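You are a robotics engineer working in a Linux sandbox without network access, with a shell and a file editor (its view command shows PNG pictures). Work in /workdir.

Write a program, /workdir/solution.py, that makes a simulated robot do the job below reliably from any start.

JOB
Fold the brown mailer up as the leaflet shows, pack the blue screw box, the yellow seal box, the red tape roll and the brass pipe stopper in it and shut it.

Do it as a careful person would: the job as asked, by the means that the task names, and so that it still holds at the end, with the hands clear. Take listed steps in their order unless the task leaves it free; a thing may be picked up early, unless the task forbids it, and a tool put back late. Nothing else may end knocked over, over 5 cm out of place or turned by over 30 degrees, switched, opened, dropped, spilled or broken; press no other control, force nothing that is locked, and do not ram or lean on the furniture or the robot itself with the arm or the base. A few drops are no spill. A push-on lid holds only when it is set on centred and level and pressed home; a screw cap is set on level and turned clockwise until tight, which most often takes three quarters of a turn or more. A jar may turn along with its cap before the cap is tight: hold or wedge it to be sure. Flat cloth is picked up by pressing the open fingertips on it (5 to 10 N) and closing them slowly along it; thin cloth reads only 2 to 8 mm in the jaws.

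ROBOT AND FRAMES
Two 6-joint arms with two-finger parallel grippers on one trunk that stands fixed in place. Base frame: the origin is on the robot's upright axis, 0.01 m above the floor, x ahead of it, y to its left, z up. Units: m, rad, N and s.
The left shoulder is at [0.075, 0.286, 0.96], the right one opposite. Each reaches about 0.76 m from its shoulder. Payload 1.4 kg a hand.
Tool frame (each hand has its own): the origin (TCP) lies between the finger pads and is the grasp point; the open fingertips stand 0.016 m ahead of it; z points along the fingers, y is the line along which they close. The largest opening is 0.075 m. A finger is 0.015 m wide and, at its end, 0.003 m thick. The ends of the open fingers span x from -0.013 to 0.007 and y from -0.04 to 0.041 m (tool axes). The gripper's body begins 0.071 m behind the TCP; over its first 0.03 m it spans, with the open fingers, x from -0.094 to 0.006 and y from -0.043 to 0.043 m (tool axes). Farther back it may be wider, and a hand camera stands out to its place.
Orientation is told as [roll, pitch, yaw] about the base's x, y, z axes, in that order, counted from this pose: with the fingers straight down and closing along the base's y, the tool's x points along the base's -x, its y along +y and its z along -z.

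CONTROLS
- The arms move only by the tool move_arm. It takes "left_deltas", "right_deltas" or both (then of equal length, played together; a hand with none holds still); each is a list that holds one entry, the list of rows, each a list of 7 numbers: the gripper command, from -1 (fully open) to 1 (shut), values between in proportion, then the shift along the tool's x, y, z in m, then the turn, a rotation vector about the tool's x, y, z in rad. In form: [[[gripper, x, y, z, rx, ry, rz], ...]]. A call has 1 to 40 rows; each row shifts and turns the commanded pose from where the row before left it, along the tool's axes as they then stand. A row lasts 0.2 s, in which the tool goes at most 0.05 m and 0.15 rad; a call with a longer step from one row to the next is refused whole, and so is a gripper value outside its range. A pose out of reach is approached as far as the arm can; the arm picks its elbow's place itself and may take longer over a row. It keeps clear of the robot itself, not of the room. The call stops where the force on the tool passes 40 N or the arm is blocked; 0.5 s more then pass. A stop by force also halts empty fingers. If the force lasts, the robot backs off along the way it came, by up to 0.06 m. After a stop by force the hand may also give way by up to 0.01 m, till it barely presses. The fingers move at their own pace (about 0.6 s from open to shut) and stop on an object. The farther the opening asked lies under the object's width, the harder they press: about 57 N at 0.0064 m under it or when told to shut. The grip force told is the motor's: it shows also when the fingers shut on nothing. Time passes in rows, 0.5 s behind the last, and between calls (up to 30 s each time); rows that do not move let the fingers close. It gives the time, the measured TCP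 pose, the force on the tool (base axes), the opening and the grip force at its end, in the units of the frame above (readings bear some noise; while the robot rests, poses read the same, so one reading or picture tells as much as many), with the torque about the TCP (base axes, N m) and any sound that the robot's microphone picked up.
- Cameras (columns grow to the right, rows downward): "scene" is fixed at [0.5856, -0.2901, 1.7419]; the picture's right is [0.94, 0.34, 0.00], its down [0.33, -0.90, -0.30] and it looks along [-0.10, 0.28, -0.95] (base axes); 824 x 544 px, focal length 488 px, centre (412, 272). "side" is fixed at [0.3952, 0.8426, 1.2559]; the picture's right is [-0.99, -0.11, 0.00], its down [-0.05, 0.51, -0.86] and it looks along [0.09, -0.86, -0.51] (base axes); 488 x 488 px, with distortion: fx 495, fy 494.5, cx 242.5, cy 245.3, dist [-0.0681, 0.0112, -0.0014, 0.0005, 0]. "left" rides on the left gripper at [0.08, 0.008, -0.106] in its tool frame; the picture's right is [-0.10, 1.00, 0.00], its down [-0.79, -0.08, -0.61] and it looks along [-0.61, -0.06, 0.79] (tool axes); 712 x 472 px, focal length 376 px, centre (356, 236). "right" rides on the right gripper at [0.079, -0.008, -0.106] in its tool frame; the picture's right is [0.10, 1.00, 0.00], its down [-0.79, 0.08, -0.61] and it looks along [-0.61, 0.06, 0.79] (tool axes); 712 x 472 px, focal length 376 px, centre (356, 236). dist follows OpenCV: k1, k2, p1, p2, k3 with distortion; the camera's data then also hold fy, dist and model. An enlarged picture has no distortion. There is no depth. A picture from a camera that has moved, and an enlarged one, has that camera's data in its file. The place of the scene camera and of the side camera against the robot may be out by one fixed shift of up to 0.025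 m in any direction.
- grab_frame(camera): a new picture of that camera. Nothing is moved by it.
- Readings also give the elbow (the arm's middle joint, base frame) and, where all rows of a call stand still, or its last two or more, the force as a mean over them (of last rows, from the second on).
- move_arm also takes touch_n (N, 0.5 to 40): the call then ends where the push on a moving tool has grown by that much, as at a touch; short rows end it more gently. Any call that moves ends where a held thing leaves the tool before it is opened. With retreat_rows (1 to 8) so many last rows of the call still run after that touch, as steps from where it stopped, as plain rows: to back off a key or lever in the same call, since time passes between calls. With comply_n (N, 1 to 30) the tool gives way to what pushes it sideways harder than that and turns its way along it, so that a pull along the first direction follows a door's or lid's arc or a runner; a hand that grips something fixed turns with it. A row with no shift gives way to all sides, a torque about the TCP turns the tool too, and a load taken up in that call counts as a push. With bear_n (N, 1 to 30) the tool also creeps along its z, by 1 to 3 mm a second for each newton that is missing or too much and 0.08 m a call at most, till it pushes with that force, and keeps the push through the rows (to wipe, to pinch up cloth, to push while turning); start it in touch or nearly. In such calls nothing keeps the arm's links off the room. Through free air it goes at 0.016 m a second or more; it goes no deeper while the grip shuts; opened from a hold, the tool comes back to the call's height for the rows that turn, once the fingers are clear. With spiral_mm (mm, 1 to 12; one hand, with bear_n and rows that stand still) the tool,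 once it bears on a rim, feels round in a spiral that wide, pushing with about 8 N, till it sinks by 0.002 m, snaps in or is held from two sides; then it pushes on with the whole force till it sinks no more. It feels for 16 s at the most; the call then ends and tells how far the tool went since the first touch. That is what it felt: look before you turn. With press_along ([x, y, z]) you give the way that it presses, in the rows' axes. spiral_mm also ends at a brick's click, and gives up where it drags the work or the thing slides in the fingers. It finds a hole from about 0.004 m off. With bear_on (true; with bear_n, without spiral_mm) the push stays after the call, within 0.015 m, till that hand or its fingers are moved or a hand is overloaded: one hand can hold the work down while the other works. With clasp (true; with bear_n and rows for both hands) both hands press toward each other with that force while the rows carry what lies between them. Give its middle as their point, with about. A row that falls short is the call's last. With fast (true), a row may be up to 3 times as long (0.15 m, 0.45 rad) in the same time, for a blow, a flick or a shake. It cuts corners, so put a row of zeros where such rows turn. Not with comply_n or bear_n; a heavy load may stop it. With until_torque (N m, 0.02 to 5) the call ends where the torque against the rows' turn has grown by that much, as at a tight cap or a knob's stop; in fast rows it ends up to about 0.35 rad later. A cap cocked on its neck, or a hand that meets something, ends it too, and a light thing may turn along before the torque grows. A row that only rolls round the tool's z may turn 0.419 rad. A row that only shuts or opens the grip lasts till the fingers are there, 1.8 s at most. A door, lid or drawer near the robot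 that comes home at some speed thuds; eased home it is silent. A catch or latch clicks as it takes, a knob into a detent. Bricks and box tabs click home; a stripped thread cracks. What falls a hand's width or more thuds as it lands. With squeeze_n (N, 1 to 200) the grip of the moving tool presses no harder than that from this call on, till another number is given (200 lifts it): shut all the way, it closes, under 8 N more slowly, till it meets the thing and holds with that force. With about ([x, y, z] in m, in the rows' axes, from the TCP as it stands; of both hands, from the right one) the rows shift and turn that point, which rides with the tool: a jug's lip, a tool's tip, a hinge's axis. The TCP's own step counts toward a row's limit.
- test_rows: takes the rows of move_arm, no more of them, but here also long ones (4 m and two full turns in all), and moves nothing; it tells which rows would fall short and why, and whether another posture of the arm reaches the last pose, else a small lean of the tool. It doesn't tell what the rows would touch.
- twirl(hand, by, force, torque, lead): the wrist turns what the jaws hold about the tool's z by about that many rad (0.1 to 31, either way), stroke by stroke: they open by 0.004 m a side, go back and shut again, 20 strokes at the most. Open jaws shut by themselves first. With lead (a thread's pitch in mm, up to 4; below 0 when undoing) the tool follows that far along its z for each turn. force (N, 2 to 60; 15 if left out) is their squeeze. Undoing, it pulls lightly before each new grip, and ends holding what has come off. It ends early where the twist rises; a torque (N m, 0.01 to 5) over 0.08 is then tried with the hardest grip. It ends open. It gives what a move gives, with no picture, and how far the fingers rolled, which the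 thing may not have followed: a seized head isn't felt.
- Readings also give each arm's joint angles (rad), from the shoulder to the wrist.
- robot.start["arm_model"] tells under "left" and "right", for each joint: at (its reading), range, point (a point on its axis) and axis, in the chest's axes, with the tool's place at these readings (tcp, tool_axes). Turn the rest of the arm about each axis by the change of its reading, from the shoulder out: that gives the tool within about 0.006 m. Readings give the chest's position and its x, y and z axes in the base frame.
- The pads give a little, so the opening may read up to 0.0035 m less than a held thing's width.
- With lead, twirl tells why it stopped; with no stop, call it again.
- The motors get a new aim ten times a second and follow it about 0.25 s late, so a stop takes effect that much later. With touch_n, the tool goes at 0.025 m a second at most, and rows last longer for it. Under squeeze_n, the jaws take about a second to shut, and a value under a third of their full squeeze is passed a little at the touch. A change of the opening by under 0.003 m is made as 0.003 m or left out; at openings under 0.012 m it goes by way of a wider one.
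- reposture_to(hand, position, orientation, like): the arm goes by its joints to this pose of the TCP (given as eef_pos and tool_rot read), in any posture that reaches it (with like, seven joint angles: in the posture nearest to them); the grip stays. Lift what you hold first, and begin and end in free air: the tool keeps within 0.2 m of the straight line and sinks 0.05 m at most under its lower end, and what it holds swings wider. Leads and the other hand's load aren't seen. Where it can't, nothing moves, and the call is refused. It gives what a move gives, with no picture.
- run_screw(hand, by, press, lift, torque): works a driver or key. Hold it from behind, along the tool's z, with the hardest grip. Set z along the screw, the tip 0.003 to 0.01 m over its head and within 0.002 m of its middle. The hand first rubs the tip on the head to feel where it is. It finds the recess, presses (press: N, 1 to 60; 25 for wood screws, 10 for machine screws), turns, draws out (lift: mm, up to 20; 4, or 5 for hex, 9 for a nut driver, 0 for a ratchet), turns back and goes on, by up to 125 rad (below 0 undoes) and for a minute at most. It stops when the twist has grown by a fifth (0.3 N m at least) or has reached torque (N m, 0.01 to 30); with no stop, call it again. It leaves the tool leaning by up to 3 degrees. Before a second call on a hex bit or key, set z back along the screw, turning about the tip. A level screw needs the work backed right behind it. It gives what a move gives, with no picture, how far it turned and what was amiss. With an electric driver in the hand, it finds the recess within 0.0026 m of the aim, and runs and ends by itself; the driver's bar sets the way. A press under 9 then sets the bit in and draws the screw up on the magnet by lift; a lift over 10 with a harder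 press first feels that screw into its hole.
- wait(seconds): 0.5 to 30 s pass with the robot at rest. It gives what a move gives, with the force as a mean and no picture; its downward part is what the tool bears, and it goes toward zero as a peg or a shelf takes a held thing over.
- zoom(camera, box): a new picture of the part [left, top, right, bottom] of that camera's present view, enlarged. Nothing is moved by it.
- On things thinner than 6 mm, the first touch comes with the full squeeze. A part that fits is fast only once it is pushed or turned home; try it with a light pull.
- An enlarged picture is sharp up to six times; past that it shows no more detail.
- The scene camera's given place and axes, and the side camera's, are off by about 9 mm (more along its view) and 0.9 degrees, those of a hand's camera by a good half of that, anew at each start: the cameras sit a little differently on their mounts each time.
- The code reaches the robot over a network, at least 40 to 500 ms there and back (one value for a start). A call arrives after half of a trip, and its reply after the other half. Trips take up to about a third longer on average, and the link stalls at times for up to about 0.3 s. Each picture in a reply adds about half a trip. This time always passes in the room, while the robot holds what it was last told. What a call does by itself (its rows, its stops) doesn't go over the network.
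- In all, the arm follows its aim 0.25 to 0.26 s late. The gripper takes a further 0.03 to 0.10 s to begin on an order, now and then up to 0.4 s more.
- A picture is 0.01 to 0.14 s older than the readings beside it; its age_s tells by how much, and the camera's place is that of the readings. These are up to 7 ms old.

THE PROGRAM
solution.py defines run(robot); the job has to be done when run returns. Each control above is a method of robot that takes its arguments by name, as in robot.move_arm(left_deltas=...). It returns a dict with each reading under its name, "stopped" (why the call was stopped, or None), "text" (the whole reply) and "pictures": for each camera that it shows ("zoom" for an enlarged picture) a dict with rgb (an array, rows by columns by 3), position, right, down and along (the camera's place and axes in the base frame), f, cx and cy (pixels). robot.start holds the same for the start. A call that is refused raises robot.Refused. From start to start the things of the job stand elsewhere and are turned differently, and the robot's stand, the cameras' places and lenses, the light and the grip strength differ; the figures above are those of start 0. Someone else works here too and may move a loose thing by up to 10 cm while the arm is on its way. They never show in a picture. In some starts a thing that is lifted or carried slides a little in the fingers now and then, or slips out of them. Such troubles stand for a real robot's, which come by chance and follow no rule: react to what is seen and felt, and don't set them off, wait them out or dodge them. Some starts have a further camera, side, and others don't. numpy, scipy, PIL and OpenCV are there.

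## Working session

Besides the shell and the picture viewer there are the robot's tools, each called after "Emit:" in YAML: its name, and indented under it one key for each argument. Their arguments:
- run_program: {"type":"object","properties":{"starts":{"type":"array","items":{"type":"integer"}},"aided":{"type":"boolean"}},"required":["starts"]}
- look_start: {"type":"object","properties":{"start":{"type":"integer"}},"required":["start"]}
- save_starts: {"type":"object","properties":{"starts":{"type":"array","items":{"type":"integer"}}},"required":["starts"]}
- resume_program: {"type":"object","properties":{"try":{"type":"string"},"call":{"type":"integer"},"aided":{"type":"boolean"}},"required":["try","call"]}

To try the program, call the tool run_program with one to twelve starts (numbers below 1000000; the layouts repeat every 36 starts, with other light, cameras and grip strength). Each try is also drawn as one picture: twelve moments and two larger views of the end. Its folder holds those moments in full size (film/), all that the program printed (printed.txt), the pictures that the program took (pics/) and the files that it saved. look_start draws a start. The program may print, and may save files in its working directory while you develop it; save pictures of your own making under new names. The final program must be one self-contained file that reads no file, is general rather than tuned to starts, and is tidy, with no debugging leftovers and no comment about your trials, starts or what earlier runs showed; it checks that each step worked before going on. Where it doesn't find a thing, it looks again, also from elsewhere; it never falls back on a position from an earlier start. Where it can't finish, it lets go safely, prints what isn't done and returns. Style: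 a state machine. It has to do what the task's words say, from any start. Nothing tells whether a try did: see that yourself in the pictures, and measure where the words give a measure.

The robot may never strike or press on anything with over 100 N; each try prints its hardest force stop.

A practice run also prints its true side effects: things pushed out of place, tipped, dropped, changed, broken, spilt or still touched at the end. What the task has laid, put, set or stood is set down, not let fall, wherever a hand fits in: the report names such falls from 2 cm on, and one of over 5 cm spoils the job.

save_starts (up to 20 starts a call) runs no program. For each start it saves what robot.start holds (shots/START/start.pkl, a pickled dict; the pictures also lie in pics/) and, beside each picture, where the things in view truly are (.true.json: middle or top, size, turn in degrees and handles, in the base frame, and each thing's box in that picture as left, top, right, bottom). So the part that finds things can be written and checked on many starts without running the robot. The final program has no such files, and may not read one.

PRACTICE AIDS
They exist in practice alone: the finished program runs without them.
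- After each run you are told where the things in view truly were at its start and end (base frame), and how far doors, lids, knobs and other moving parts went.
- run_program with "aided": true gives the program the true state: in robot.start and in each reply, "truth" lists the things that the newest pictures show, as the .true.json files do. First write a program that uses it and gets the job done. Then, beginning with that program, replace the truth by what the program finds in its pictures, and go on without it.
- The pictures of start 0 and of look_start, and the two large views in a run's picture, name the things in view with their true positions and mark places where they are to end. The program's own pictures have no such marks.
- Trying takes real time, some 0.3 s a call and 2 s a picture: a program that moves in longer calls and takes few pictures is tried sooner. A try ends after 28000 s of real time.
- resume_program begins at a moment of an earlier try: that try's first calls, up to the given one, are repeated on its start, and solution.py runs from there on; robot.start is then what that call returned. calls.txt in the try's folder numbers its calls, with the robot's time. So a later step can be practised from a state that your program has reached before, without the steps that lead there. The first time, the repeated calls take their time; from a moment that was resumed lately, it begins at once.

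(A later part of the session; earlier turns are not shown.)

```bash
cd /workdir && wc -l src/*.py && cat src/90_job.py
```

```text
   121 src/10_geometry.py
   150 src/20_arm.py
   141 src/30_mailer.py
    61 src/35_things.py
   307 src/40_vision.py
   322 src/50_cell.py
   375 src/60_hands.py
   377 src/70_folding.py
   188 src/80_packing.py
   190 src/90_job.py
  2232 total
# ---------------------------------------------------------------- the job

# x, y and heading of the mailer about which the arms reach each part of the work best
FLAT_WORK, WALL_WORK, WING_WORK, LID_WORK = (385, 110, -50), (425, 100, -84), (370, 50, -80), (360, 50, -98)
RAISED = 16     # from this angle on a finger fits under a flap
AJAR = (30, 60), (50, 60), (70, 60), (80, 30), (55, 90)     # angles of lid and tuck on a box that is not shut
TRIES = 4


class Job(Packer):
    """The states of the job: each one does what is still missing of its part and gives the next state."""

    home = None     # where the tray stood
    tries = 0       # of the present state that have failed

    def review(self, folds):
        """Finds the mailer, and after a setback these folds too."""
        self.locate(folds if self.tries else None)

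    def find_blank(self):
        self.survey(3)
        self.map_table()
        return self.centre_blank

    def centre_blank(self):
        self.station = FLAT_WORK
        self.locate()
        self.bring()
        return self.calibrate_arms

    def calibrate_arms(self):
        self.survey(len(GAUGING))
        for side in SIDES:
            self.feel_tips(side)
        self.search(TRAY)
        return self.lift_edges

    def stand(self, name, least, *bent_to):
        """Raises a flap of the flat blank until it stays at the least angle or more."""
        for _ in range(5):
            if self.angles.get(name, 0) >= least:
                return
            self.review({name: range(0, 112, 4)})
            if self.angles.get(name, 0) < RAISED:
                self.lift(name)
            elif self.angles[name] < least:
                self.bend(name, *bent_to)
        raise Setback(f'the {name} does not stay up')

    def lift_edges(self):
        for name in ('left inner wall', 'right inner wall', 'left back ear', 'right back ear', 'front wall'):
            self.stand(name, RAISED)
        return self.stand_flaps

    def stand_flaps(self):
        """Close to the trunk, a standing right ear is in the way of the hand that bends the front wall."""
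        self.stand('left back ear', 85, 128, 158)
        if self.place[0, 3] > 355:
            self.stand('right back ear', 85, 128, 158)
        self.stand('front wall', 83, 149, 149)
        self.angles.update({f'{side} front ear': -14 for side in SIDES})      # the table has bent them back
        self.stand('right back ear', 85, 128, 158)
        return self.crease_back_wall

    def crease_back_wall(self):
        self.locate()
        self.crease_back()
        self.locate({'back wall': range(0, 60, 2)})
        if self.angles['back wall'] < 30:
            raise Setback('the back wall does not stay up')
        return self.turn_front_ears

    def turn_front_ears(self):
        self.station = WALL_WORK
        self.bring()
        for side in SIDES:
            name = f'{side} front ear'
            if self.angles[name] < 85 or self.angles['front wall'] < 82:
                self.locate()
                self.swing_ear(side)
            if self.angles[name] < 85:
                raise Setback(f'the {name} does not stay in')
        self.locate({'front wall': range(68, 93, 4)})
        if self.angles['front wall'] < 82:
            raise Setback('the front wall leans out')
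        return self.lock_right_wall

    def lock_wall(self, rolling, *raising):
        for jaws in raising:
            self.raise_side(jaws)
        self.roll(rolling)
        self.release(other(rolling.side), 40)
        self.release(rolling.side, 30)

    def lock_right_wall(self):
        self.locate({'back wall': range(0, 60, 2)})
        self.lock_wall(*self.hold_back())
        return self.lock_left_wall

    def lock_left_wall(self):
        self.locate()
        self.lock_wall(*self.hold_wall())
        return self.bring_tray

    def bring_tray(self):
        self.locate()
        for name in (TRAY, *GOODS):
            self.search(name)
        if TRAY in self.things:
            self.home = self.things[TRAY].frame if self.home is None else self.home
            self.fetch_tray()
        return self.pack_goods

    def pack_goods(self):
        for name in GOODS:
            if name not in self.packed:
                self.locate()
                self.settle(name)
        return self.return_tray

    def return_tray(self):
        if self.home is not None and self.search(TRAY) and norm((self.things[TRAY].frame - self.home)[:2, 3]) > 15:
            frame = self.things[TRAY].frame
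            self.draw_tray(level(*self.home[:3, 3], heading(frame) + (heading(self.home) - heading(frame) + 90) % 180 - 90))
        return self.fold_right_wing

    def fold_right_wing(self):
        self.station = WING_WORK
        self.locate()
        self.free_wing(self.fold_wing('right', False))
        self.release('left', 40)
        return self.fold_tuck

    def fold_tuck(self):
        self.locate()
        self.crease_tuck()
        self.locate({'tuck': range(0, 70, 4)})
        if self.angles['tuck'] < 30:
            raise Setback('the tuck does not stay bent')
        return self.shut_box

    def shut_box(self):
        self.station = LID_WORK
        self.locate()
        clamp = self.fold_wing('left', True)
        self.release('right', 40)
        self.shut_lid(clamp)
        return self.seat_lid

    def seat_lid(self):
        self.locate()
        home = self.press_lid()
        self.park(*SIDES)
        view, shares = self.overhead(apply(self.place, (0, 0, 60)), 200), []
        for self.angles['lid'], self.angles['tuck'] in (*AJAR, (90, 90)):
            shares.append(self.match(view).share)
        if not home or shares[-1] < max(shares) - .05:
            raise Setback('the lid does not stay shut')

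    def let_go(self):
        """Frees both hands and parks them, as far as that goes."""
        for side, arm in self.arms.items():
            arm.load = 0
            if abs(arm.joints(arm.read) - PARKED).max() > .15:
                with suppress(Setback, self.robot.Refused):
                    self.release(side, min(OPEN, max(40, arm.width + 10)))
        for side in SIDES * 2:
            with suppress(Setback, self.robot.Refused):
                self.park(side)

    def work(self, state):
        """Runs the states; one that meets with a setback is begun again."""
        while state:
            try:
                self.p('==', self.n, state.__name__)
                state, self.tries = state(), 0
            except (Setback, self.robot.Refused) as setback:
                print(f'Setback in {state.__name__}: {setback}')
                self.p('!!', self.n, setback); self.failed()
                self.let_go()
                self.tries += 1
                if self.tries == TRIES:
                    print('Not done:', state.__name__.replace('_', ' '), 'and all that follows it.')
                    return
        print('The mailer is folded, packed and shut.')


def run(robot):
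    job = Job(robot)
    job.work(job.find_blank)
```

```bash
cd /workdir && cat src/70_folding.py
```

```text
# ---------------------------------------------------------------- folding

CREASED = 78    # a wall that has been held at this angle stays half way up
WALL = 9.8      # thickness of a finished side wall


class Folder(Hands):
    """The ways in which one hand, or both, work the card."""

    def lift(self, name):
        """Stands on the parent with one finger, catches the flap's edge with the other and tips it up."""
        top, press, squeeze = (48, 20, 10) if 'ear' in name else (41, 23, 14) if 'inner' in name else (48, 25, 18)
        length, top = span(name), top - max(0, self.angles.get(name, 0)) * .8
        width = min(OPEN, length + 16)
        inner, flat = (length - width) * .58, -CARD / width / DEG
        jaws = self.choose(grips(name), lambda jaws: [jaws(0, OPEN, -1, inner, HOVER)] + [
            jaws(tilt, length, -1, 0, FACE, (0, -press)) for tilt in (0, top)], pitches=range(-30, 31, 10))
        self.travel(jaws.side, jaws(0, OPEN, -1, inner, HOVER))
        if not self.recognise(self.view(jaws.side)) or norm(jaws.tip(-1)[:2] - (inner, 0)) > 25:
            raise Setback('the blank is not where it was')
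        tilt = flat - .8
        jaws.land(tilt, width, -1, inner)
        for _ in range(3):
            jaws.move([jaws(tilt, width, -1, inner, FACE, (0, -press))], pace=8)
            jaws.trim[2] -= np.clip((jaws.force()[2] + press) / STIFFNESS, -3, 3)
            if abs(jaws.tilt() - flat) < .8:
                break
            tilt -= np.clip(jaws.tilt() - flat, -1, 1)
        jaws.move([jaws(tilt + more, length - inner, -1, inner, FACE, (0, -press), length + 2)
                   for more in (0, 0, .3, .6)], squeeze=squeeze)
        width = jaws.arm.width
        jaws.move([jaws(top * part, width + (length - 3 - width) * part, -1, inner + (width - length) * part,
                        FACE + part, (-.2 * squeeze * sin(top * part), -press), 0)
                   for part in np.r_[-.02, np.linspace(.02, 1, 12)]], squeeze=squeeze)
        self.dwell()
        width, inner, rest = jaws.arm.width, jaws.tip(-1)[0] - 1, rest_after(top) - 4
        if width > length - 12:
            back = [jaws(top + (rest - top) * part, width + (length + 3 - width) * part, -1, inner, FACE + 1,
                         (0, -press + (press - 3) * part)) for part in np.linspace(0, 1, 5)]
            back += [jaws(rest, length + 6, -1, inner - 1, 4), jaws(rest / 2, OPEN, -1, inner - 7, 10)]
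        else:
            back = [jaws(jaws.tilt(), width, -1, inner, 20)]
        jaws.move(back + [jaws(0, OPEN, -1, -10, HOVER + 10)])
        self.recognise(self.view(jaws.side), {name: range(0, 90, 4)})

    def pinching(self, jaws, name, tilt, depth=20, spare=7):
        """The steps that straddle a raised flap, and those that close on it, which turns it to 90 + tilt."""
        length, start = span(name), self.angles[name]
        depth = min(depth, (length * sin(start) - 1 - spare * abs(sin(tilt))) / cos(tilt))

        def closing(angle, push, more=None, deep=depth):
            width = min(OPEN, depth * np.tan((90 + tilt - angle) * DEG) + CARD)
            return jaws(tilt, width, 1, length * cos(angle) + deep * sin(tilt) + FACE,
                        length * sin(angle) - deep * cos(tilt), (0, -push),
                        min(OPEN, width + more) if more else 0).folding({name: angle})
        return ([closing(start, 0, 2 * spare + 10, -20), closing(start, 0, 2 * spare)],
                [closing(start, 0)] * 3 + [closing(start + (90 + tilt - start) * part ** 1.5, 3)
                                           for part in np.linspace(.2, 1, 8)])

    def pinch(self, jaws, name, tilt):
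        """Takes a raised flap by its faces; gives the grip's distance from the crease."""
        straddle, close = self.pinching(jaws, name, tilt)
        self.travel(jaws.side, straddle[0])
        jaws.move(straddle[1:])
        jaws.move(close, squeeze=25)
        jaws.move(close[-1:] * 2)
        jaws.expect()
        return jaws.tip()[2] / cos(tilt) - 5 * abs(sin(jaws.pitch))

    def bend(self, name, turned, top):
        """Pinches a raised flap whose parent lies on the table, turns it so far and pushes it on to top with one finger."""
        def pushing(jaws, radius, angle, tilt, width, share=1):
            along, back = np.array([cos(angle), sin(angle)]), np.array([sin(angle), -cos(angle)])
            force = -(back + .8 * sin(angle) * along) * share * moment(name, angle) / radius
            return jaws(tilt, width, 1, *radius * along + FACE * back, force).folding({name: angle})

        def onward(jaws, radius):
            return ([jaws.on_flap(angle, radius, 5).folding({name: angle}) for angle in np.linspace(90 + tilt, turned, 10)]
                    + [pushing(jaws, radius, *part)
                       for part in np.linspace((turned, turned - 98, 13), (top, 8, 30), 12 * (top > turned))])

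        def back(jaws, radius):
            if top > turned:
                return [*(pushing(jaws, radius, *part) for part in np.linspace((top, 8, 30, 1), (90, 8, 45, 0), 7)),
                        jaws(0, OPEN, 0, 0, span(name) + 25)]
            return [jaws.on_flap(angle, radius + out, 0, grip).folding({name: angle}) for angle, out, grip in (
                (top - 20, 0, 0), (top - 40, 0, 0), (98, 0, 0), (90, 0, 30), (90, 0, 60), (90, 45, OPEN))]

        def steps(jaws):
            return self.pinching(jaws, name, tilt)[0] + onward(jaws, span(name) - 18)[::3] + back(jaws, span(name) - 18)[-1:]
        tilt = max(-20, self.angles[name] - 90)
        jaws = self.choose(grips(name), steps, pitches=range(-42, 43, 7))
        radius = self.pinch(jaws, name, tilt)
        jaws.move(onward(jaws, radius), pace=8)
        self.dwell()
        self.see('bent')
        jaws.move(back(jaws, radius), pace=8)
        self.angles[name] = 88
        self.recognise(self.view(jaws.side), {name: range(16, 112, 4)})

    def swing_ear(self, side):
        """Takes an ear of the standing front wall from above, turns it about its crease and leaves the wall upright."""
        name, down, top, rest = f'{side} front ear', SIGN[side], 160, 94

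        def at(jaws, angle, wall, height=38, grip=0):
            step = jaws.on_flap(angle, 33, 0, grip, down * (23.5 - height)).folding({name: angle})
            return self.along(step, name, {'front wall': wall})

        def steps(jaws):
            first = self.angles[name]
            start = max(22, first)
            return [*(jaws(start - 90, CARD, 0, 34 * cos(first), 34 * sin(first), grip=50, y=down * (23.5 - height))
                      for height in (90, 38)),
                    *[at(jaws, start, 88)] * 3, *(at(jaws, angle, 89) for angle in np.linspace(start, top, 8)),
                    *(at(jaws, angle, 90.5) for angle in np.linspace(top, rest, 5)[1:]),
                    *[at(jaws, rest, 90.5, grip=30)] * 2, at(jaws, rest, 86, 90, OPEN)]
        jaws = self.choose([crease(name, self.angles)], steps, self.presser, pitches=down * np.arange(60, 121, 10))
        self.press(*jaws.partners)
        self.take(jaws, steps(jaws)[:5])
        jaws.move(steps(jaws)[5:13])
        self.dwell()
        self.see('swung')
        jaws.expect()
        jaws.move(steps(jaws)[13:])
        self.angles.update({name: rest, 'front wall': 87})
        self.recognise(self.view(jaws.side), {name: range(-20, 104, 4)})
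        self.withdraw(other(jaws.side))

    def by_ear(self, jaws, angle, grip=0, push=0):
        """The step with the fingers on an ear of the back wall while that stands at this angle."""
        step = jaws(0, CARD, 0, 0, 24, grip=grip, y=7)
        return replace(self.along(step.folding({'back wall': 0}), 'back wall', {'back wall': angle}), force=-push * Z)

    def over_ear(self, jaws, angle):
        return self.by_ear(replace(jaws, pitch=15 - angle), angle).back(55, 60)

    def raise_back(self, sides, top, after, partner):
        """Chooses a hand to turn the back wall up to top by an ear and to make some steps after that; gives all its steps.

        One that holds the wall for a partner has to stay steep, above the front ear.
        """
        def steps(jaws):
            return [self.over_ear(jaws, start), self.by_ear(jaws, start, 44), *[self.by_ear(jaws, start)] * 3,
                    *(self.by_ear(jaws, angle, 0, 8) for angle in np.linspace(start, top, 8)), *after(jaws)]
        start = self.angles.get('back wall', 0)
        jaws = self.choose([shift(*PANELS[f'{side} back ear'].pivot) for side in sides], steps, partner,
                           sides=sides, pitches=range(-51, -42 if partner else -26, 4))
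        return jaws, steps(jaws)

    def crease_back(self):
        """Bends the back wall, so that it stays part way up; the open fingers then calm the base, or the lid tips it."""
        def after(jaws):
            return [self.by_ear(jaws, 66, 0, 3), self.by_ear(jaws, 44), *[self.by_ear(jaws, 44, 40)] * 2,
                    *(replace(jaws, pitch=15)(0, 44, 0, 0, z, (0, -push), y=y).folding({'back wall': 45})
                      for y, z, push in ((-25, 38, 0), (-52, 30, 0), (-64, 14, 0), *[(-64, FACE, 8)] * 8, (-64, 10, 0),
                                         (-64, 85, 0)))]
        jaws, path = self.raise_back(SIDES, 87, after, None)
        self.take(jaws, path[:5])
        jaws.move(path[5:13])
        self.dwell()
        jaws.expect()
        jaws.move(path[13:], pace=8)
        self.angles['back wall'] = 45

    def hold_back(self):
        """Holds the back wall upright with the left hand; gives the right hand's bearings for its side wall."""
        jaws, path = self.raise_back(['left'], 91, lambda jaws: [self.by_ear(jaws, 91, 0, 18)], self.side_hands)
        self.take(jaws, path[:5])
        path = path[5:]
        for _ in range(3):
            jaws.move(path)
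            self.angles['back wall'] = 91
            self.recognise(self.overhead(apply(self.place, (0, 50, 80)), 220), {'back wall': range(60, 105, 2)})
            if abs(self.angles['back wall'] - 90.5) < 2:
                return jaws.partners
            path = [self.along(path[-1].folding({}), 'back wall', {'back wall': 91})]
        raise Setback('the back wall does not come upright')

    def raised(self, jaws, angle, force):
        """The step that holds a side flap by its inner wall with its outer wall at this angle."""
        inner, outer = f'{jaws.side} inner wall', f'{jaws.side} outer wall'
        pinched = self.pinching(jaws, inner, -25)[1][-1]
        step = self.along(pinched, inner, {outer: angle, inner: np.interp(angle, (0, CREASED), (65, 12))})
        return replace(step, force=jaws.frame[:3, :3] @ [-sin(angle), 0, cos(angle)] * force)

    def raising(self, jaws):
        return (self.pinching(jaws, f'{jaws.side} inner wall', -25)[0]
                + [self.raised(jaws, angle, 1 + angle / 45) for angle in np.linspace(13, CREASED, 6)])

    def rolling(self, jaws):
        """The steps that roll a side flap over the ears between the open fingers."""
        def folded(angle, radius, tilt):
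            """The inner wall lies at this angle to the table."""
            x, z = -7 + radius * cos(angle) + FACE * sin(angle), 67 + radius * sin(angle) - FACE * cos(angle)
            return jaws(tilt, (FACE - x) / cos(tilt), -1, x, z, (-4, -4)).folding(
                {outer: 90, top: (angle - 90) / 2, inner: (angle - 90) / 2})
        outer, top, inner = (f'{jaws.side} {part}' for part in ('outer wall', 'wall top', 'inner wall'))
        return [jaws(-40, OPEN, -1, 90, 88),
                jaws(-40, OPEN, -1, 40, 93, (-2, 0)).folding({outer: 60, inner: 35}),
                jaws(-40, OPEN, -1, -8, 97, (-2, 0)).folding({outer: 80, top: 10, inner: 40}),
                jaws(-40, 60, -1, -27, 86, (-2, -2)).folding({outer: 90, top: 20, inner: 45}),
                *(folded(*stage) for stage in ((180, 24, -40), (205, 24, -40), (225, 28, -36), (240, 35, -26),
                                               (250, 42, -14), (260, 44, -7), (270, 45, -3)))]

    def side_hands(self, holder, holding):
        """The other hand's best bearings to roll the flap on its side and, if that still lies flat, to raise it."""
        side = other(holder)
        work = [(crease(f'{side} outer wall', along=SIGN[side] * 30), self.rolling, (39, 42, 45))]
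        if self.angles.get(f'{side} outer wall', 0) < 25:
            work.append((crease(f'{side} inner wall'), self.raising, (10, 20, 25, 30, 35, 40)))
        return [self.options([frame], lambda jaws: [step.folding({**step.angles, 'back wall': 90}) for step in steps(jaws)],
                             [side], SIGN[side] * np.array(pitches), beside=self.sweep(holder, holding[-1:]))[0]
                for frame, steps, pitches in work]

    def raise_side(self, jaws):
        """Takes a side flap by its inner wall and creases its outer wall, while the other hand holds the box."""
        self.pinch(jaws, f'{jaws.side} inner wall', -25)
        jaws.move(self.raising(jaws)[2:], pace=8)
        self.see('raised', (0, 0, 0), 160)
        jaws.expect()
        self.dwell()
        last = self.raised(jaws, 47, 0)
        jaws.move([self.raised(jaws, 62, 2), last] + [replace(last, width=40)] * 2 + [last.back(45, OPEN)])
        self.angles.update({f'{jaws.side} outer wall': 45, f'{jaws.side} inner wall': 25})

    def roll(self, jaws):
        """Rolls a creased side flap over the ears and presses its tabs home with the palm."""
        side, path = jaws.side, self.rolling(jaws)
        self.travel(side, path[0])
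        self.heard = ''
        jaws.move(path[1:], pace=6, spin=3)
        self.see('roll', (SIGN[side] * 60, 0, 30), 130)
        self.angles.update(path[-1].angles)
        for _ in range(4):      # the tabs ride up on the base only while the fingers ease off
            if jaws.arm.width < 12.5:
                break
            jaws.move([jaws(2, jaws.arm.width + 7, 1, FACE + 2, 24)] * 2 + [jaws(-6, 9, 1, FACE, 25, (-3, 0))] * 3)
            self.see('pump', (SIGN[side] * 60, 0, 30), 130)
        jaws.move([jaws.palming(0, (-3.5, jaws.palm()[1], z), push) for z, push in ((76, 4), (70, 10))],
                  pace=5, spin=3, squeeze=6)
        for _ in range(5):      # a hard grip brings the tabs over their slots, a loose one lets them slide in
            for width, push, squeeze in ((0, 14, 45), (0, 24, 5), (0, 25, 5), (14, 25, 45)):
                jaws.move([jaws.palming(width, jaws.palm(), push)] * 7, squeeze=squeeze)
            self.see(f'press {jaws.palm()} {jaws.force()}', (SIGN[side] * 60, 0, 30), 130)
            if self.heard.count('click') >= 2:
                break
        else:
            raise Setback('the tabs did not click home')
        self.angles.update(dict.fromkeys([*path[-1].angles, f'{side} front ear', f'{side} back ear', 'front wall',
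                                          'back wall'], 90))

    def hold_wall(self):
        """Holds the box down by its finished right wall; gives the left hand's bearings for the other wall."""
        def steps(jaws):
            return [jaws(0, WALL, 0, CARD / 2 - WALL / 2, z, (0, -push), grip)
                    for z, push, grip in ((95, 0, 50), (35, 0, 44), *[(35, 0, 0)] * 3, (35, 15, 0))]
        jaws = self.choose([crease('right outer wall', along=10)], steps, self.side_hands, sides=['right'], pitches=(33, 39, 45))
        self.take(jaws, steps(jaws), WALL)
        return jaws.partners

    def steadying(self, jaws):
        return [jaws.on_flap(90, *part) for part in ((95, 0, 50), (40, 0, 44), *[(40, 0, 0)] * 3, (40, 10, 0))]

    def steadier(self, side, steps):
        """The best bearing of a hand to hold the box by its front wall while the one on this side makes its steps."""
        return self.options(grips('front wall'), self.steadying, [other(side)], range(-30, 31, 10),
                            beside=self.sweep(side, steps))[:1]

    def steady(self, jaws):
        self.take(jaws, self.steadying(jaws))
        self.place = self.place @ shift(y=-jaws.tip()[0])

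    def crease_tuck(self):
        """Pinches the tuck of the standing lid and bends it over, while the other hand holds the box."""
        def steps(jaws):
            parts = [(first, 85, 0, 50), (first, 32, 0, 44), *[(first, 32, 0, 0)] * 3,
                     *((angle, 32, moment('tuck', angle, first) / span('lid'), 0) for angle in np.linspace(first, top, 9)),
                     (60, 32, 1, 0), (rest, 32, 0, 0), *[(rest, 32, 0, 40)] * 2, (rest, 85, 0, 44)]
            return [jaws.on_flap(*part).folding({'tuck': part[0]}) for part in parts]
        first, top, rest = self.angles.get('tuck', 0), 76, 43
        jaws = self.choose([crease('tuck', self.angles, along) for along in (-45, 0, 45)], steps, self.steadier,
                           pitches=(-62, -54, -46, -38, 38, 46, 54, 62))
        self.steady(*jaws.partners)
        self.take(jaws, steps(jaws)[:5])
        jaws.move(steps(jaws)[5:14])
        self.dwell()
        self.see('tuck', (0, 20, 120), 130)
        jaws.expect()
        jaws.move(steps(jaws)[14:])
        self.angles['tuck'] = rest
        self.park(jaws.side)
        self.release(other(jaws.side), 40)

    def fold_wing(self, side, last):
        """Pushes a wing of the standing lid round and clamps it against the lid, while the other hand holds the box.

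        After the last wing that other hand has to reach the tuck.
        """
        name, sign, first = f'{side} wing', SIGN[side], self.angles.get(f'{side} wing', 0)

        def steps(jaws):
            return [jaws.sweeping(name, first - 50, 0, 45), jaws.sweeping(name, first - 50, 0, 12),
                    *(jaws.sweeping(name, angle) for angle in np.linspace(first, 160, 17)),
                    *[jaws.sweeping(name, 170, grip=0)] * 3]

        def partner(side, path):
            return self.steadier(side, path) + (self.lid_hands(side, path[-1])[:1] if last else [])
        jaws = self.choose([crease(name, self.angles, -sign * 22)], lambda jaws: steps(jaws)[::3], partner, sides=[side],
                           pitches=[-sign * pitch for pitch in (42, 48, 54)], flips=[sign])
        self.steady(jaws.partners[0])
        self.travel(side, steps(jaws)[0])
        jaws.move(steps(jaws)[1:], pace=8, spin=4, squeeze=25)
        self.see('sweep', (sign * 50, 20, 90), 130)
        jaws.expect(3 * CARD)
        self.angles[name] = 172
        self.dwell()
        return jaws

    def free_wing(self, jaws):
        name = f'{jaws.side} wing'
        self.angles[name] = rest_after(self.angles[name])
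        jaws.move([*(jaws.sweeping(name, angle) for angle in (160, 140, 120, 95)),
                   jaws.sweeping(name, 80, 0), jaws.sweeping(name, 80, 0, 45)], pace=8)

    def tucking(self, jaws):
        first = self.angles.get('tuck', 0)
        return [jaws.sweeping('tuck', first - 45, 0, 25), jaws.sweeping('tuck', first - 45, 0, 8),
                *(jaws.sweeping('tuck', angle, radius=34, lean=np.interp(angle, (45, 100), (0, 30)), grip=grip)
                  for angle, grip in np.linspace((first, 25 + first / 2), (112, 52), 13))]

    def lowering(self, jaws, held):
        def at(step, lid, push):
            return replace(self.along(step.folding({'tuck': 105}), 'lid', {'lid': lid}), force=-push * Z)
        deep = apply(inv(jaws.frame) @ held.pose, jaws.arm.tip + Y * jaws.flip * held.width / 2)[0] - 3
        return [*(at(held, lid, 3) for lid in np.linspace(0, 66, 9)),
                *(at(jaws(tilt, width, 1, deep, -FACE), lid, push) for tilt, width, lid, push in (
                    (-132, held.width + 6, 66, 4), (-145, 58, 66, 4), (-160, 72, 69, 4), (-168, 72, 76, 6),
                    (-175, 72, 83, 7), (-178, 72, 87, 9)))]

    def lid_hands(self, side, clamping):
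        """The bearings of the hand that shuts the lid while the one on this side clamps it."""
        return self.options([crease('tuck', self.angles, SIGN[side] * 25)],
                            lambda jaws: self.tucking(jaws)[::2] + self.lowering(jaws, self.tucking(jaws)[-1])[::2],
                            [other(side)], [-SIGN[side] * pitch for pitch in (28, 36, 44)], beside=self.sweep(side, [clamping]))

    def shut_lid(self, clamp):
        """While one hand clamps the lid, the other folds the tuck down on a wing; then it leads the lid down by that fold."""
        jaws = clamp.partners[1]
        self.p('tuck', jaws.flip, jaws.pitch, fm(jaws.ease,2))
        path = self.tucking(jaws)
        self.travel(jaws.side, path[0])
        jaws.move(path[1:], pace=8)
        jaws.move([replace(path[-1], width=0)], squeeze=16)
        self.see('V', (0, 20, 120), 130)
        jaws.expect(32, 14)
        held = Step(jaws.arm.pose(), jaws.arm.width - 2)
        jaws.move([replace(held, force=-5 * Z)])
        self.free_wing(clamp)
        path = self.lowering(jaws, held)
        jaws.move(path[:7], pace=15, spin=8)
        lag = path[6].pose[:3, 3] - jaws.arm.pose()[:3, 3]
        self.see(f'lower {lag}', (0, 0, 90), 130)
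        jaws.move([step.moved(shift(*lag)) for step in path[7:]], pace=15, spin=8)
        self.see('lower', (0, 0, 90), 130)
        self.angles.update({'lid': 88, 'tuck': 90})
        self.withdraw(jaws.side)

    def press_lid(self):
        """Presses the lid down; tells whether it has come level with the walls."""
        jaws = self.choose([shift(0, -30, span('back wall'))], self.pressing, pitches=range(-30, 31, 15))
        self.travel(jaws.side, self.pressing(jaws)[0])
        jaws.move([jaws(0, 60, 0, 0, -1, (0, -push)) for push in (0, 14)], pace=6)
        self.dwell(10)
        home = jaws.tip()[2] < 3
        self.see(f'home {jaws.tip()} {jaws.force()}')
        self.withdraw(jaws.side)
        return home
```

```bash
cd /workdir && cat src/60_hands.py
```

```text
# ---------------------------------------------------------------- choosing hands and places

FACE = CARD / 2 + .1    # of the card above its middle
HOVER = 60
OVERHANG = 50           # how far a corner of the base may stand out beyond what is known to be table
TIGHT, EASY = .06, .13  # of a hand's ease
DRAGGED = np.array([(195, 0, 0), (130, 0, 0), (55, 0, 0), (55, -90, 0), (40, 90, 0), (60, 175, 0)])     # spots on the blank
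GAUGING = [(-40, 0, 130, 0, -10, 0), (0, 0, 70, 60, -10, 0), (0, 0, 60, -60, -10, 0), (0, 0, 70, 0, -35, 0),
           (-30, 0, 70, 0, -10, 35), (-30, 0, 70, 0, -10, -35), (-100, 60, 60, 0, 0, 0), (-100, -60, 60, 0, 0, 0)]


@dataclass
class Jaws:
    """A hand that works across a crease: it closes in the x-z plane of a frame on the mailer."""
    cell: Cell
    side: str
    local: np.ndarray
    flip: int       # the camera is on this side along the crease
    pitch: float    # the fingers point this far along the crease
    trim: np.ndarray = field(default_factory=lambda: np.zeros(3))
    ease: float = 0
    partners: list = ()     # the other hand's bearings for what it does meanwhile

    @property
    def frame(self):
        return self.cell.place @ self.local @ shift(*self.trim)

    @property
    def arm(self):
        return self.cell.arms[self.side]

    def __call__(self, tilt, width, finger, x, z, force=(0, 0), grip=None, y=0):
        """The step with the tip of the inner (-1) or outer (1) finger, or their middle (0), at x and z.

        With no tilt the fingers point along -z; a positive tilt turns them toward x.
        """
        down = np.array([sin(tilt), 0, -cos(tilt)])
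        pose = axes(np.array([x, y, z]) - 5 * abs(sin(self.pitch)) * down,
                    self.flip * (Y * cos(self.pitch) - down * sin(self.pitch)),
                    down * cos(self.pitch) + Y * sin(self.pitch))
        at = self.arm.tip + Y * self.flip * finger * width / 2
        return Step(self.frame @ pose @ shift(*-at), width if grip is None else grip,
                    self.frame[:3, :3] @ [force[0], 0, force[1]], at)

    def on_flap(self, angle, radius, push=0, grip=0, y=0):
        """The step with the fingers on both faces of the flap, this far from its crease."""
        return self(angle - 90, CARD, 0, radius * cos(angle), radius * sin(angle), (0, -push), grip, y)

    def sweeping(self, name, angle, share=1., out=0, grip=None, radius=38, lean=0):
        """The step with one fingertip pushing the flap's back and the other one closing in behind its parent."""
        push = share * moment(name, angle, self.cell.angles.get(name, 0)) / radius
        force = push * np.array([-np.interp(angle, (120, 160), (1, 0)) * sin(angle), max(0, cos(angle))])
        z = radius * sin(angle) + FACE - 4 * max(0, cos(angle)) + 3 * force[1]      # the parent gives way
        return self(-90 - lean, max(6, z + np.interp(angle, (80, 100, 120), (20, 10, 1.5))) / cos(lean), -1,
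                    radius * cos(angle) + FACE + out, z, force, grip).folding({name: max(0, angle)})

    def palming(self, width, point, push):
        """The step with the edge of the palm pressing down, and a little inward, on a point."""
        step = self(0, width, 0, 0, 0, (-push / 5, -push))
        return replace(step.moved(shift(*apply(self.frame, point) - apply(step.pose, PALM))), at=PALM)

    def palm(self):
        return apply(inv(self.frame) @ self.arm.pose(), PALM)

    def move(self, steps, **options):
        self.cell.move({self.side: steps}, **options)

    def tip(self, finger=0):
        return apply(inv(self.frame) @ self.arm.pose(), self.arm.tip + Y * self.flip * finger * self.arm.width / 2)

    def tilt(self):
        x, _, z = (inv(self.frame) @ self.arm.pose())[:3, 1] * self.flip
        return np.arctan2(z, x) / DEG

    def force(self):
        return -self.arm.force @ self.frame[:3, :3]

    def expect(self, thickness=CARD, slack=4):
        """Makes sure that the fingers hold something of this thickness."""
        if not max(.9, thickness - slack) < self.arm.width < thickness + slack:
            raise Setback(f'the {self.side} hand does not hold what it should')

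    def land(self, tilt, width, finger, x, z=FACE):
        """Sets the fingertips down on the work and corrects its height by what they find."""
        self.move([self(tilt, width, finger, x, z + 6)])
        for _ in range(3):
            goal = self(tilt, width, finger, x, z - 1, (0, -7))
            self.move([self(tilt, width, finger, x, z), goal], pace=4)
            above = self.tip()[2] - apply(inv(self.frame) @ goal.pose, self.arm.tip)[2]
            self.trim[2] += np.clip(above - 1, -6, 6)
            if self.force()[2] < -5:
                return
        raise Setback('the fingertips find nothing to stand on')


def first_leg(start, goal, gap):
    """Where a thing is first drawn to on a way to its goal that leaves it a gap, or None if there is no such way."""
    need = min(0, gap(start)) - 8
    for x, y in ((0, 0), (-30, 0), (0, 30), (0, -30), (-45, 35)):
        middle = shift(x, y) @ between(start, goal, .5)
        if all(gap(between(middle, end, part)) >= need for part, end in product((0, .25, .5, .75), (start, goal))):
            return middle if x or y else goal
    return None


def free_places(start, wish, gap, count, spacing=.25, turns=(0,), fits=lambda place: True):
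    """So many places about the wished one, the nearest first, to which a thing can be drawn with its gap above 0."""
    offsets = np.array(list(product(range(-260, 201, 10), range(-320, 321, 16), turns)))
    need, given = min(0, gap(start)) - 1, [np.full(3, np.inf)]
    for x, y, yaw in offsets[np.argsort(norm(offsets * (1, 1, 4)), kind='stable')]:
        place, away = shift(x, y) @ wish @ turn(2, yaw * DEG), np.array([x, y, 4 * yaw])
        if (norm(given - away).min() > 9 + spacing * norm(away) and fits(place) and gap(place) >= need
                and first_leg(start, place, gap) is not None):
            given.append(away)
            yield place
            if len(given) > count:
                return


def grips(name):
    """Where along its crease a flap can be taken: the front wall has a notch in its middle."""
    return [crease(name, along=along) for along in ((-30, 30, -55, 55) if name == 'front wall' else (0,))]


class Hands(Cell):
    """Chooses the hands for a piece of work, and brings the mailer to where they reach it."""

    station = None      # x, y and heading about which the present work is best reached

    def options(self, frames, steps, sides=SIDES, pitches=range(-40, 41, 10), flips=(1, -1), beside=None, first=BLADES):
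        """The hands and their bearings, beginning with those that make the steps most comfortably."""
        rated = []
        for side, local, flip, pitch in product(sides, frames, flips, pitches):
            jaws = Jaws(self, side, local, flip, pitch)
            jaws.ease = self.ease(side, steps(jaws), beside, first)
            rated.append(jaws)
        return sorted(rated, key=lambda jaws: abs(jaws.pitch - np.mean(pitches)) / 600 * (jaws.ease > EASY)
                      - min(jaws.ease, .2) - jaws.ease / 100 - (jaws.ease > EASY))

    def within_reach(self, plan):
        """The hand that plan chooses; before that, the mailer is moved if the hand would be cramped."""
        jaws = plan()
        for _ in range(2):
            if jaws.ease >= TIGHT or not self.bring(lambda: plan().ease, max(0, jaws.ease) + .02, jaws.ease < 0):
                break
            jaws = plan()
        if jaws.ease < 0:
            raise Setback('the hands do not reach the work')
        return jaws

    def choose(self, frames, steps, partner=None, **choices):
        """The best hand for these steps; partner gives, for a hand and its steps, the other one's bearings beside it."""
        def plan():
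            options = self.options(frames, steps, **choices)
            options = [jaws for rank, jaws in enumerate(options)
                       if sum(better.side == jaws.side for better in options[:rank]) < 3]
            for jaws in options:
                if partner and jaws.ease >= 0:
                    jaws.partners = partner(jaws.side, steps(jaws))
                    jaws.ease = min(hand.ease for hand in [jaws, *jaws.partners])
                if jaws.ease > EASY:
                    return jaws
            return max(options, key=lambda jaws: jaws.ease)
        jaws = self.within_reach(plan)
        self.park(other(jaws.side))
        return jaws

    def pressing(self, jaws):
        return [jaws(0, 60, 0, 0, 85), jaws(0, 60, 0, 0, FACE, (0, -22))]

    def presser(self, side, steps):
        """The best bearing of a hand to press the blank to the table while the one on this side makes its steps."""
        far = -np.sign(apply(inv(self.place), steps[-1].pose[:3, 3])[0])
        spots = [level(far * x, 5, 0, yaw) for x, yaw in product((45, 90, 125), range(0, 180, 45))]
        return self.options(spots, self.pressing, [other(side)], range(-40, 41, 20), beside=self.sweep(side, steps))[:1]

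    def press(self, jaws):
        self.travel(jaws.side, self.pressing(jaws)[0])
        jaws.land(0, 60, 0, 0)
        jaws.move(self.pressing(jaws)[1:])

    def take(self, jaws, steps, thickness=CARD, squeeze=200):
        """Goes to the first of the steps, makes the others, and sees that the fingers then hold a wall."""
        self.travel(jaws.side, steps[0])
        jaws.move(steps[1:], squeeze=squeeze)
        jaws.expect(thickness)

    def withdraw(self, side):
        """Eases a hand that presses on something, and lifts it off."""
        arm = self.arms[side]
        pose = arm.pose()
        inward = unit((arm.shoulder - pose[:3, 3]) * [1, 1, 0])
        ways = [[Step(shift(*way * far) @ pose, arm.width) for far in (2, 40, 80)]
                for way in (Z, -pose[:3, 2], Z + .4 * inward, Z + .4 * X)]
        self.move({side: max(ways, key=lambda steps: min(.05, self.ease(side, steps[1:], self.sweep(other(side)))))},
                  pace=20)

    def release(self, side, width):
        """Eases a hand that holds something, opens it and lifts it off."""
        arm = self.arms[side]
        self.move({side: [Step(arm.pose(), opening) for opening in [arm.opening] * 3 + [width] * 2]})
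        self.withdraw(side)

    def along(self, step, name, angles):
        """The step moved along with a panel as the folds go on to these angles."""
        angles = {**step.angles, **angles}
        before, after = (self.place @ panel_frames({**self.angles, **folds})[NAMES.index(name)]
                         for folds in (step.angles, angles))
        return step.moved(after @ inv(before)).folding(angles)

    def survey(self, count):
        """Finds the flat blank, and calibrates the arms and the cameras on so many pictures of it by each hand."""
        def from_above():
            self.park(*SIDES)
            self.place = find_mailer(self.view('scene'), self.place, {}, 300, range(-180, 180, 5))
            fit = self.match(self.overhead(apply(self.place, (0, 60, 0)), 280), doubt=(30, 30, 30, 1, 1, 10))
            if fit.share < .6:
                raise Setback('the blank is not to be seen')
            return fit.place

        def taken(side):
            return sum(shot[0] == side for shot in self.shots)
        self.shots = []
        seen = from_above()
        self.place = level(*seen[:3, 3], heading(seen))
        for side, arm in self.arms.items():
            for x, y, z, yaw, pitch, roll in GAUGING:
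                away = (self.place[:3, 3] - arm.shoulder) * [1, 1, 0]
                step = Step(level(*self.place[:3, 3], heading(axes(X, away, Z)))
                            @ turn(1, pitch * DEG, (x + np.clip(norm(away), 320, 455) - norm(away), y, z))
                            @ turn(0, roll * DEG) @ turn(2, yaw * DEG) @ turn(1, np.pi), OPEN)
                steps = [step.moved(shift(far, arm.sign * far / 2, far / 4)) for far in range(0, 161, 20)]    # off the trunk
                steps = [step for step in steps if self.ease(side, [step]) > .1]
                if steps and taken(side) < count:
                    self.gauge(side, steps[0])
            self.park(side)
        place, self.height = self.place, self.place[2, 3]
        moved = norm(to_vector(inv(seen) @ from_above())[[0, 1, 5]])
        self.p('survey', [taken(side) for side in SIDES], fm(moved), fm(to_vector(place)[[0,1,2,5]],0), *[fm(np.std([to_vector(inv(a.tool(s[1]+a.sag(s[1])))@place@s[2]@inv(a.mount)) for s in self.shots if s[0]==a.side]+[np.zeros(6)],0)[:3],1)+' |' for a in self.arms.values()])
        if moved > 4 or min(map(taken, SIDES)) < count / 2:
            raise Setback('the blank was moved, or the hands saw too little of it')
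        self.place, self.scene_error = place, place @ inv(seen) @ self.scene_error

    def map_table(self):
        """Finds the tray and the leaflet; the table is known to be there between them and the blank."""
        self.search(TRAY)
        points = [apply(self.place, EDGE_POINT), *(thing.outline() for thing in self.things.values())]
        leaflet = find_leaflet(self.view('scene'), self.place)
        if leaflet is not None:
            self.leaflet, self.lean = fence(leaflet), unit(leaflet.mean(0) - self.place[:3, 3]) / 2
            points.append(leaflet)
        self.table = fence(np.concatenate(points))

    def feel_tips(self, side):
        """Learns by touching the base how far the fingertips stand out."""
        jaws = self.choose([level(0, 0, 0, yaw) for yaw in (0, 90)], lambda jaws: [jaws(0, 30, 0, 0, z) for z in (0, 60)],
                           sides=[side], pitches=range(-30, 31, 15))
        self.travel(side, jaws(0, 30, 0, 0, 40))
        jaws.land(0, 30, 0, 0)
        jaws.arm.tip, jaws.trim = jaws.arm.tip + jaws.trim, np.zeros(3)
        jaws.move([jaws(0, 30, 0, 0, z) for z in (5, HOVER)], pace=20)

    def rims(self):
        """Points all over the mailer as it is folded now, in its own frame."""
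        return carried(panel_frames(self.angles)[EDGE_PANEL[::4]], EDGE_POINT[::4])

    def bring(self, rate=lambda: 1, least=0, keen=True):
        """Moves the mailer to the free place nearest to its station that rates well; tells whether there is one."""
        def gap(place):
            points = apply(place, rims)
            return min(self.clutter(points).min() - 17, box_distance(points - 20 * Z, *TRUNK[0]).min() - 15,
                       OVERHANG - outside(self.table, points[EDGE_PANEL[::4] == 0]).max())

        def rated(place):
            """The mailer will end up a little beside its goal, and that has to do as well."""
            rating = np.inf
            for x, y in ((0, 0), (6, 6), (-6, -6), (6, -6), (-6, 6)):
                self.place = shift(x, y) @ place
                rating = min(rating, rate() + TIGHT * bool(x)) if rating > best[0] else rating
            return rating, place
        rims, start, best = self.rims(), self.place, (least, None)
        wish = level(*self.station[:2], self.height, self.station[2])
        for spacing, count in ((.2, 80), (.05, 400 * keen)):
            for place in free_places(start, wish, gap, count, spacing, range(-42, 43, 6)) if best[0] < TIGHT else ():
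                best = max(best, rated(place), key=lambda pair: pair[0])
                if best[0] > EASY:
                    break
        self.place, goal = start, best[1]
        self.p('bring', fm(to_vector(start)[[0,1,5]],0), '->', goal is not None and fm(to_vector(goal)[[0,1,5]],0), fm(best[0],2))
        for _ in range(5):
            if goal is None or norm(to_vector(inv(goal) @ self.place)[[0, 1, 5]] / (9, 9, 3)) < 1:
                break
            leg = first_leg(self.place, goal, gap)
            (self.tow if self.angles.get('front wall', 0) > 70 else self.slide)(goal if leg is None else leg)
            self.locate()
        return goal is not None

    def haul(self, paths, squeeze=200):
        """Takes hands through their steps, and on by as much as friction has held the soft arms back."""
        def onward(side, step):
            return [step.moved(shift(*lags[side], (self.arms[side].force + step.force)[2] / STIFFNESS))]
        ends = {side: apply(path[-1].pose, TIP) for side, path in paths.items()}
        for _ in range(3):
            self.move(paths, pace=10, squeeze=squeeze)
            lags = {side: (end - apply(self.arms[side].pose(), TIP))[:2] for side, end in ends.items()}
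            paths = {side: onward(side, path[-1]) for side, path in paths.items()}
            self.p(' lag', *[fm([*l,self.arms[s].force[2]],0)+' |' for s,l in lags.items()])
            if max(map(norm, lags.values())) < 3 or min(self.ease(*path) for path in paths.items()) < .01:
                break

    def slide(self, goal):
        """Drags the blank over the table with a fingertip of each hand, as far toward the goal as they reach."""
        def dragging(jaws):
            first = jaws(0, 10, 0, 0, FACE)
            places = [between(self.place, goal, part) for part in np.linspace(0, 1, 5)]
            track = [apply(place, jaws.local[:3, 3]) for place in places]
            return [first.back(70, 10)] + [
                replace(first.moved(shift(*point - track[0])), force=5 * unit(point - last) - 14 * Z, place=place)
                for last, point, place in zip(track[:1] + track, track, places)]
        frames = panel_frames(self.angles)
        spots = [spot for spot in np.r_[DRAGGED, DRAGGED * [-1, 1, 1]]
                 if frames[panel_at(spot)][2, 2] > .999 and outside(self.table, apply(goal, spot)) < OVERHANG / 2]
        for share in (1, .6, .6, .6):
            goal = between(self.place, goal, share)
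            able = [[jaws for spot in spots
                     for jaws in self.options([axes(spot, cross(apply(inv(self.place), arm.shoulder) - spot, Z), Z)],
                                              dragging, [side], range(-45, 16, 15), [1])[:1] if jaws.ease > TIGHT]
                    for side, arm in self.arms.items()]
            pairs = [(min(norm(left.local[:2, 3] - right.local[:2, 3]) / 1000, left.ease,
                          self.ease('right', dragging(right), self.sweep('left', dragging(left)))), left, right)
                     for left, right in product(*able)]
            ease, *hands = max(pairs, key=lambda pair: pair[0], default=[0])
            if ease > .1:
                break
        else:
            raise Setback('the hands cannot drag the blank')
        self.p('slide', share, fm(ease,2), *[(jaws.local[:2, 3], jaws.pitch) for jaws in hands])
        self.park('right')
        for jaws in hands:
            self.travel(jaws.side, dragging(jaws)[0])
            jaws.land(0, 10, 0, 0)
        self.haul({jaws.side: dragging(jaws)[1:] for jaws in hands})
        self.place = goal
        for side in SIDES:
            self.withdraw(side)

    def towing(self, frames, start, goal, grip, mailer):
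        """The best hand, and its steps, to draw a thing from start to goal by a wall: angle, height and opening."""
        def steps(jaws):
            over, beside, held = (jaws.on_flap(angle, radius + more, 0, width)
                                  for more, width in ((55, opening), (0, opening), (0, 0)))
            return [replace(step.moved(place @ inv(start)), place=place if mailer else None) for step, place in
                    zip([over, beside, *[held] * 6, beside, over], [start, start, *places, goal, goal])]
        angle, radius, opening = grip
        places = [between(start, goal, part) for part in np.linspace(0, 1, 6)]
        jaws = self.options(frames, steps)[0]
        return jaws, steps(jaws)

    def draw(self, jaws, path, squeeze=200):
        self.park(other(jaws.side))
        self.take(jaws, path[:2] + path[2:3] * 4, squeeze=squeeze)
        self.haul({jaws.side: path[3:-2]}, squeeze)
        jaws.move([Step(jaws.arm.pose(), path[-1].width)] * 2 + path[-1:], squeeze=squeeze)

    def tow(self, goal):
        """Draws the mailer by its standing front wall, as far toward the goal as one hand reaches."""
        for share in (1, .6, .6):
            goal = between(self.place, goal, share)
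            jaws, path = self.towing(grips('front wall'), self.place, goal, (self.angles['front wall'], 40, 44), True)
            if jaws.ease > .02:
                self.p('tow', share, jaws.side, jaws.pitch, fm(jaws.ease,2))
                self.draw(jaws, path)
                self.place = goal
                return
        raise Setback('no hand can draw the mailer')
```

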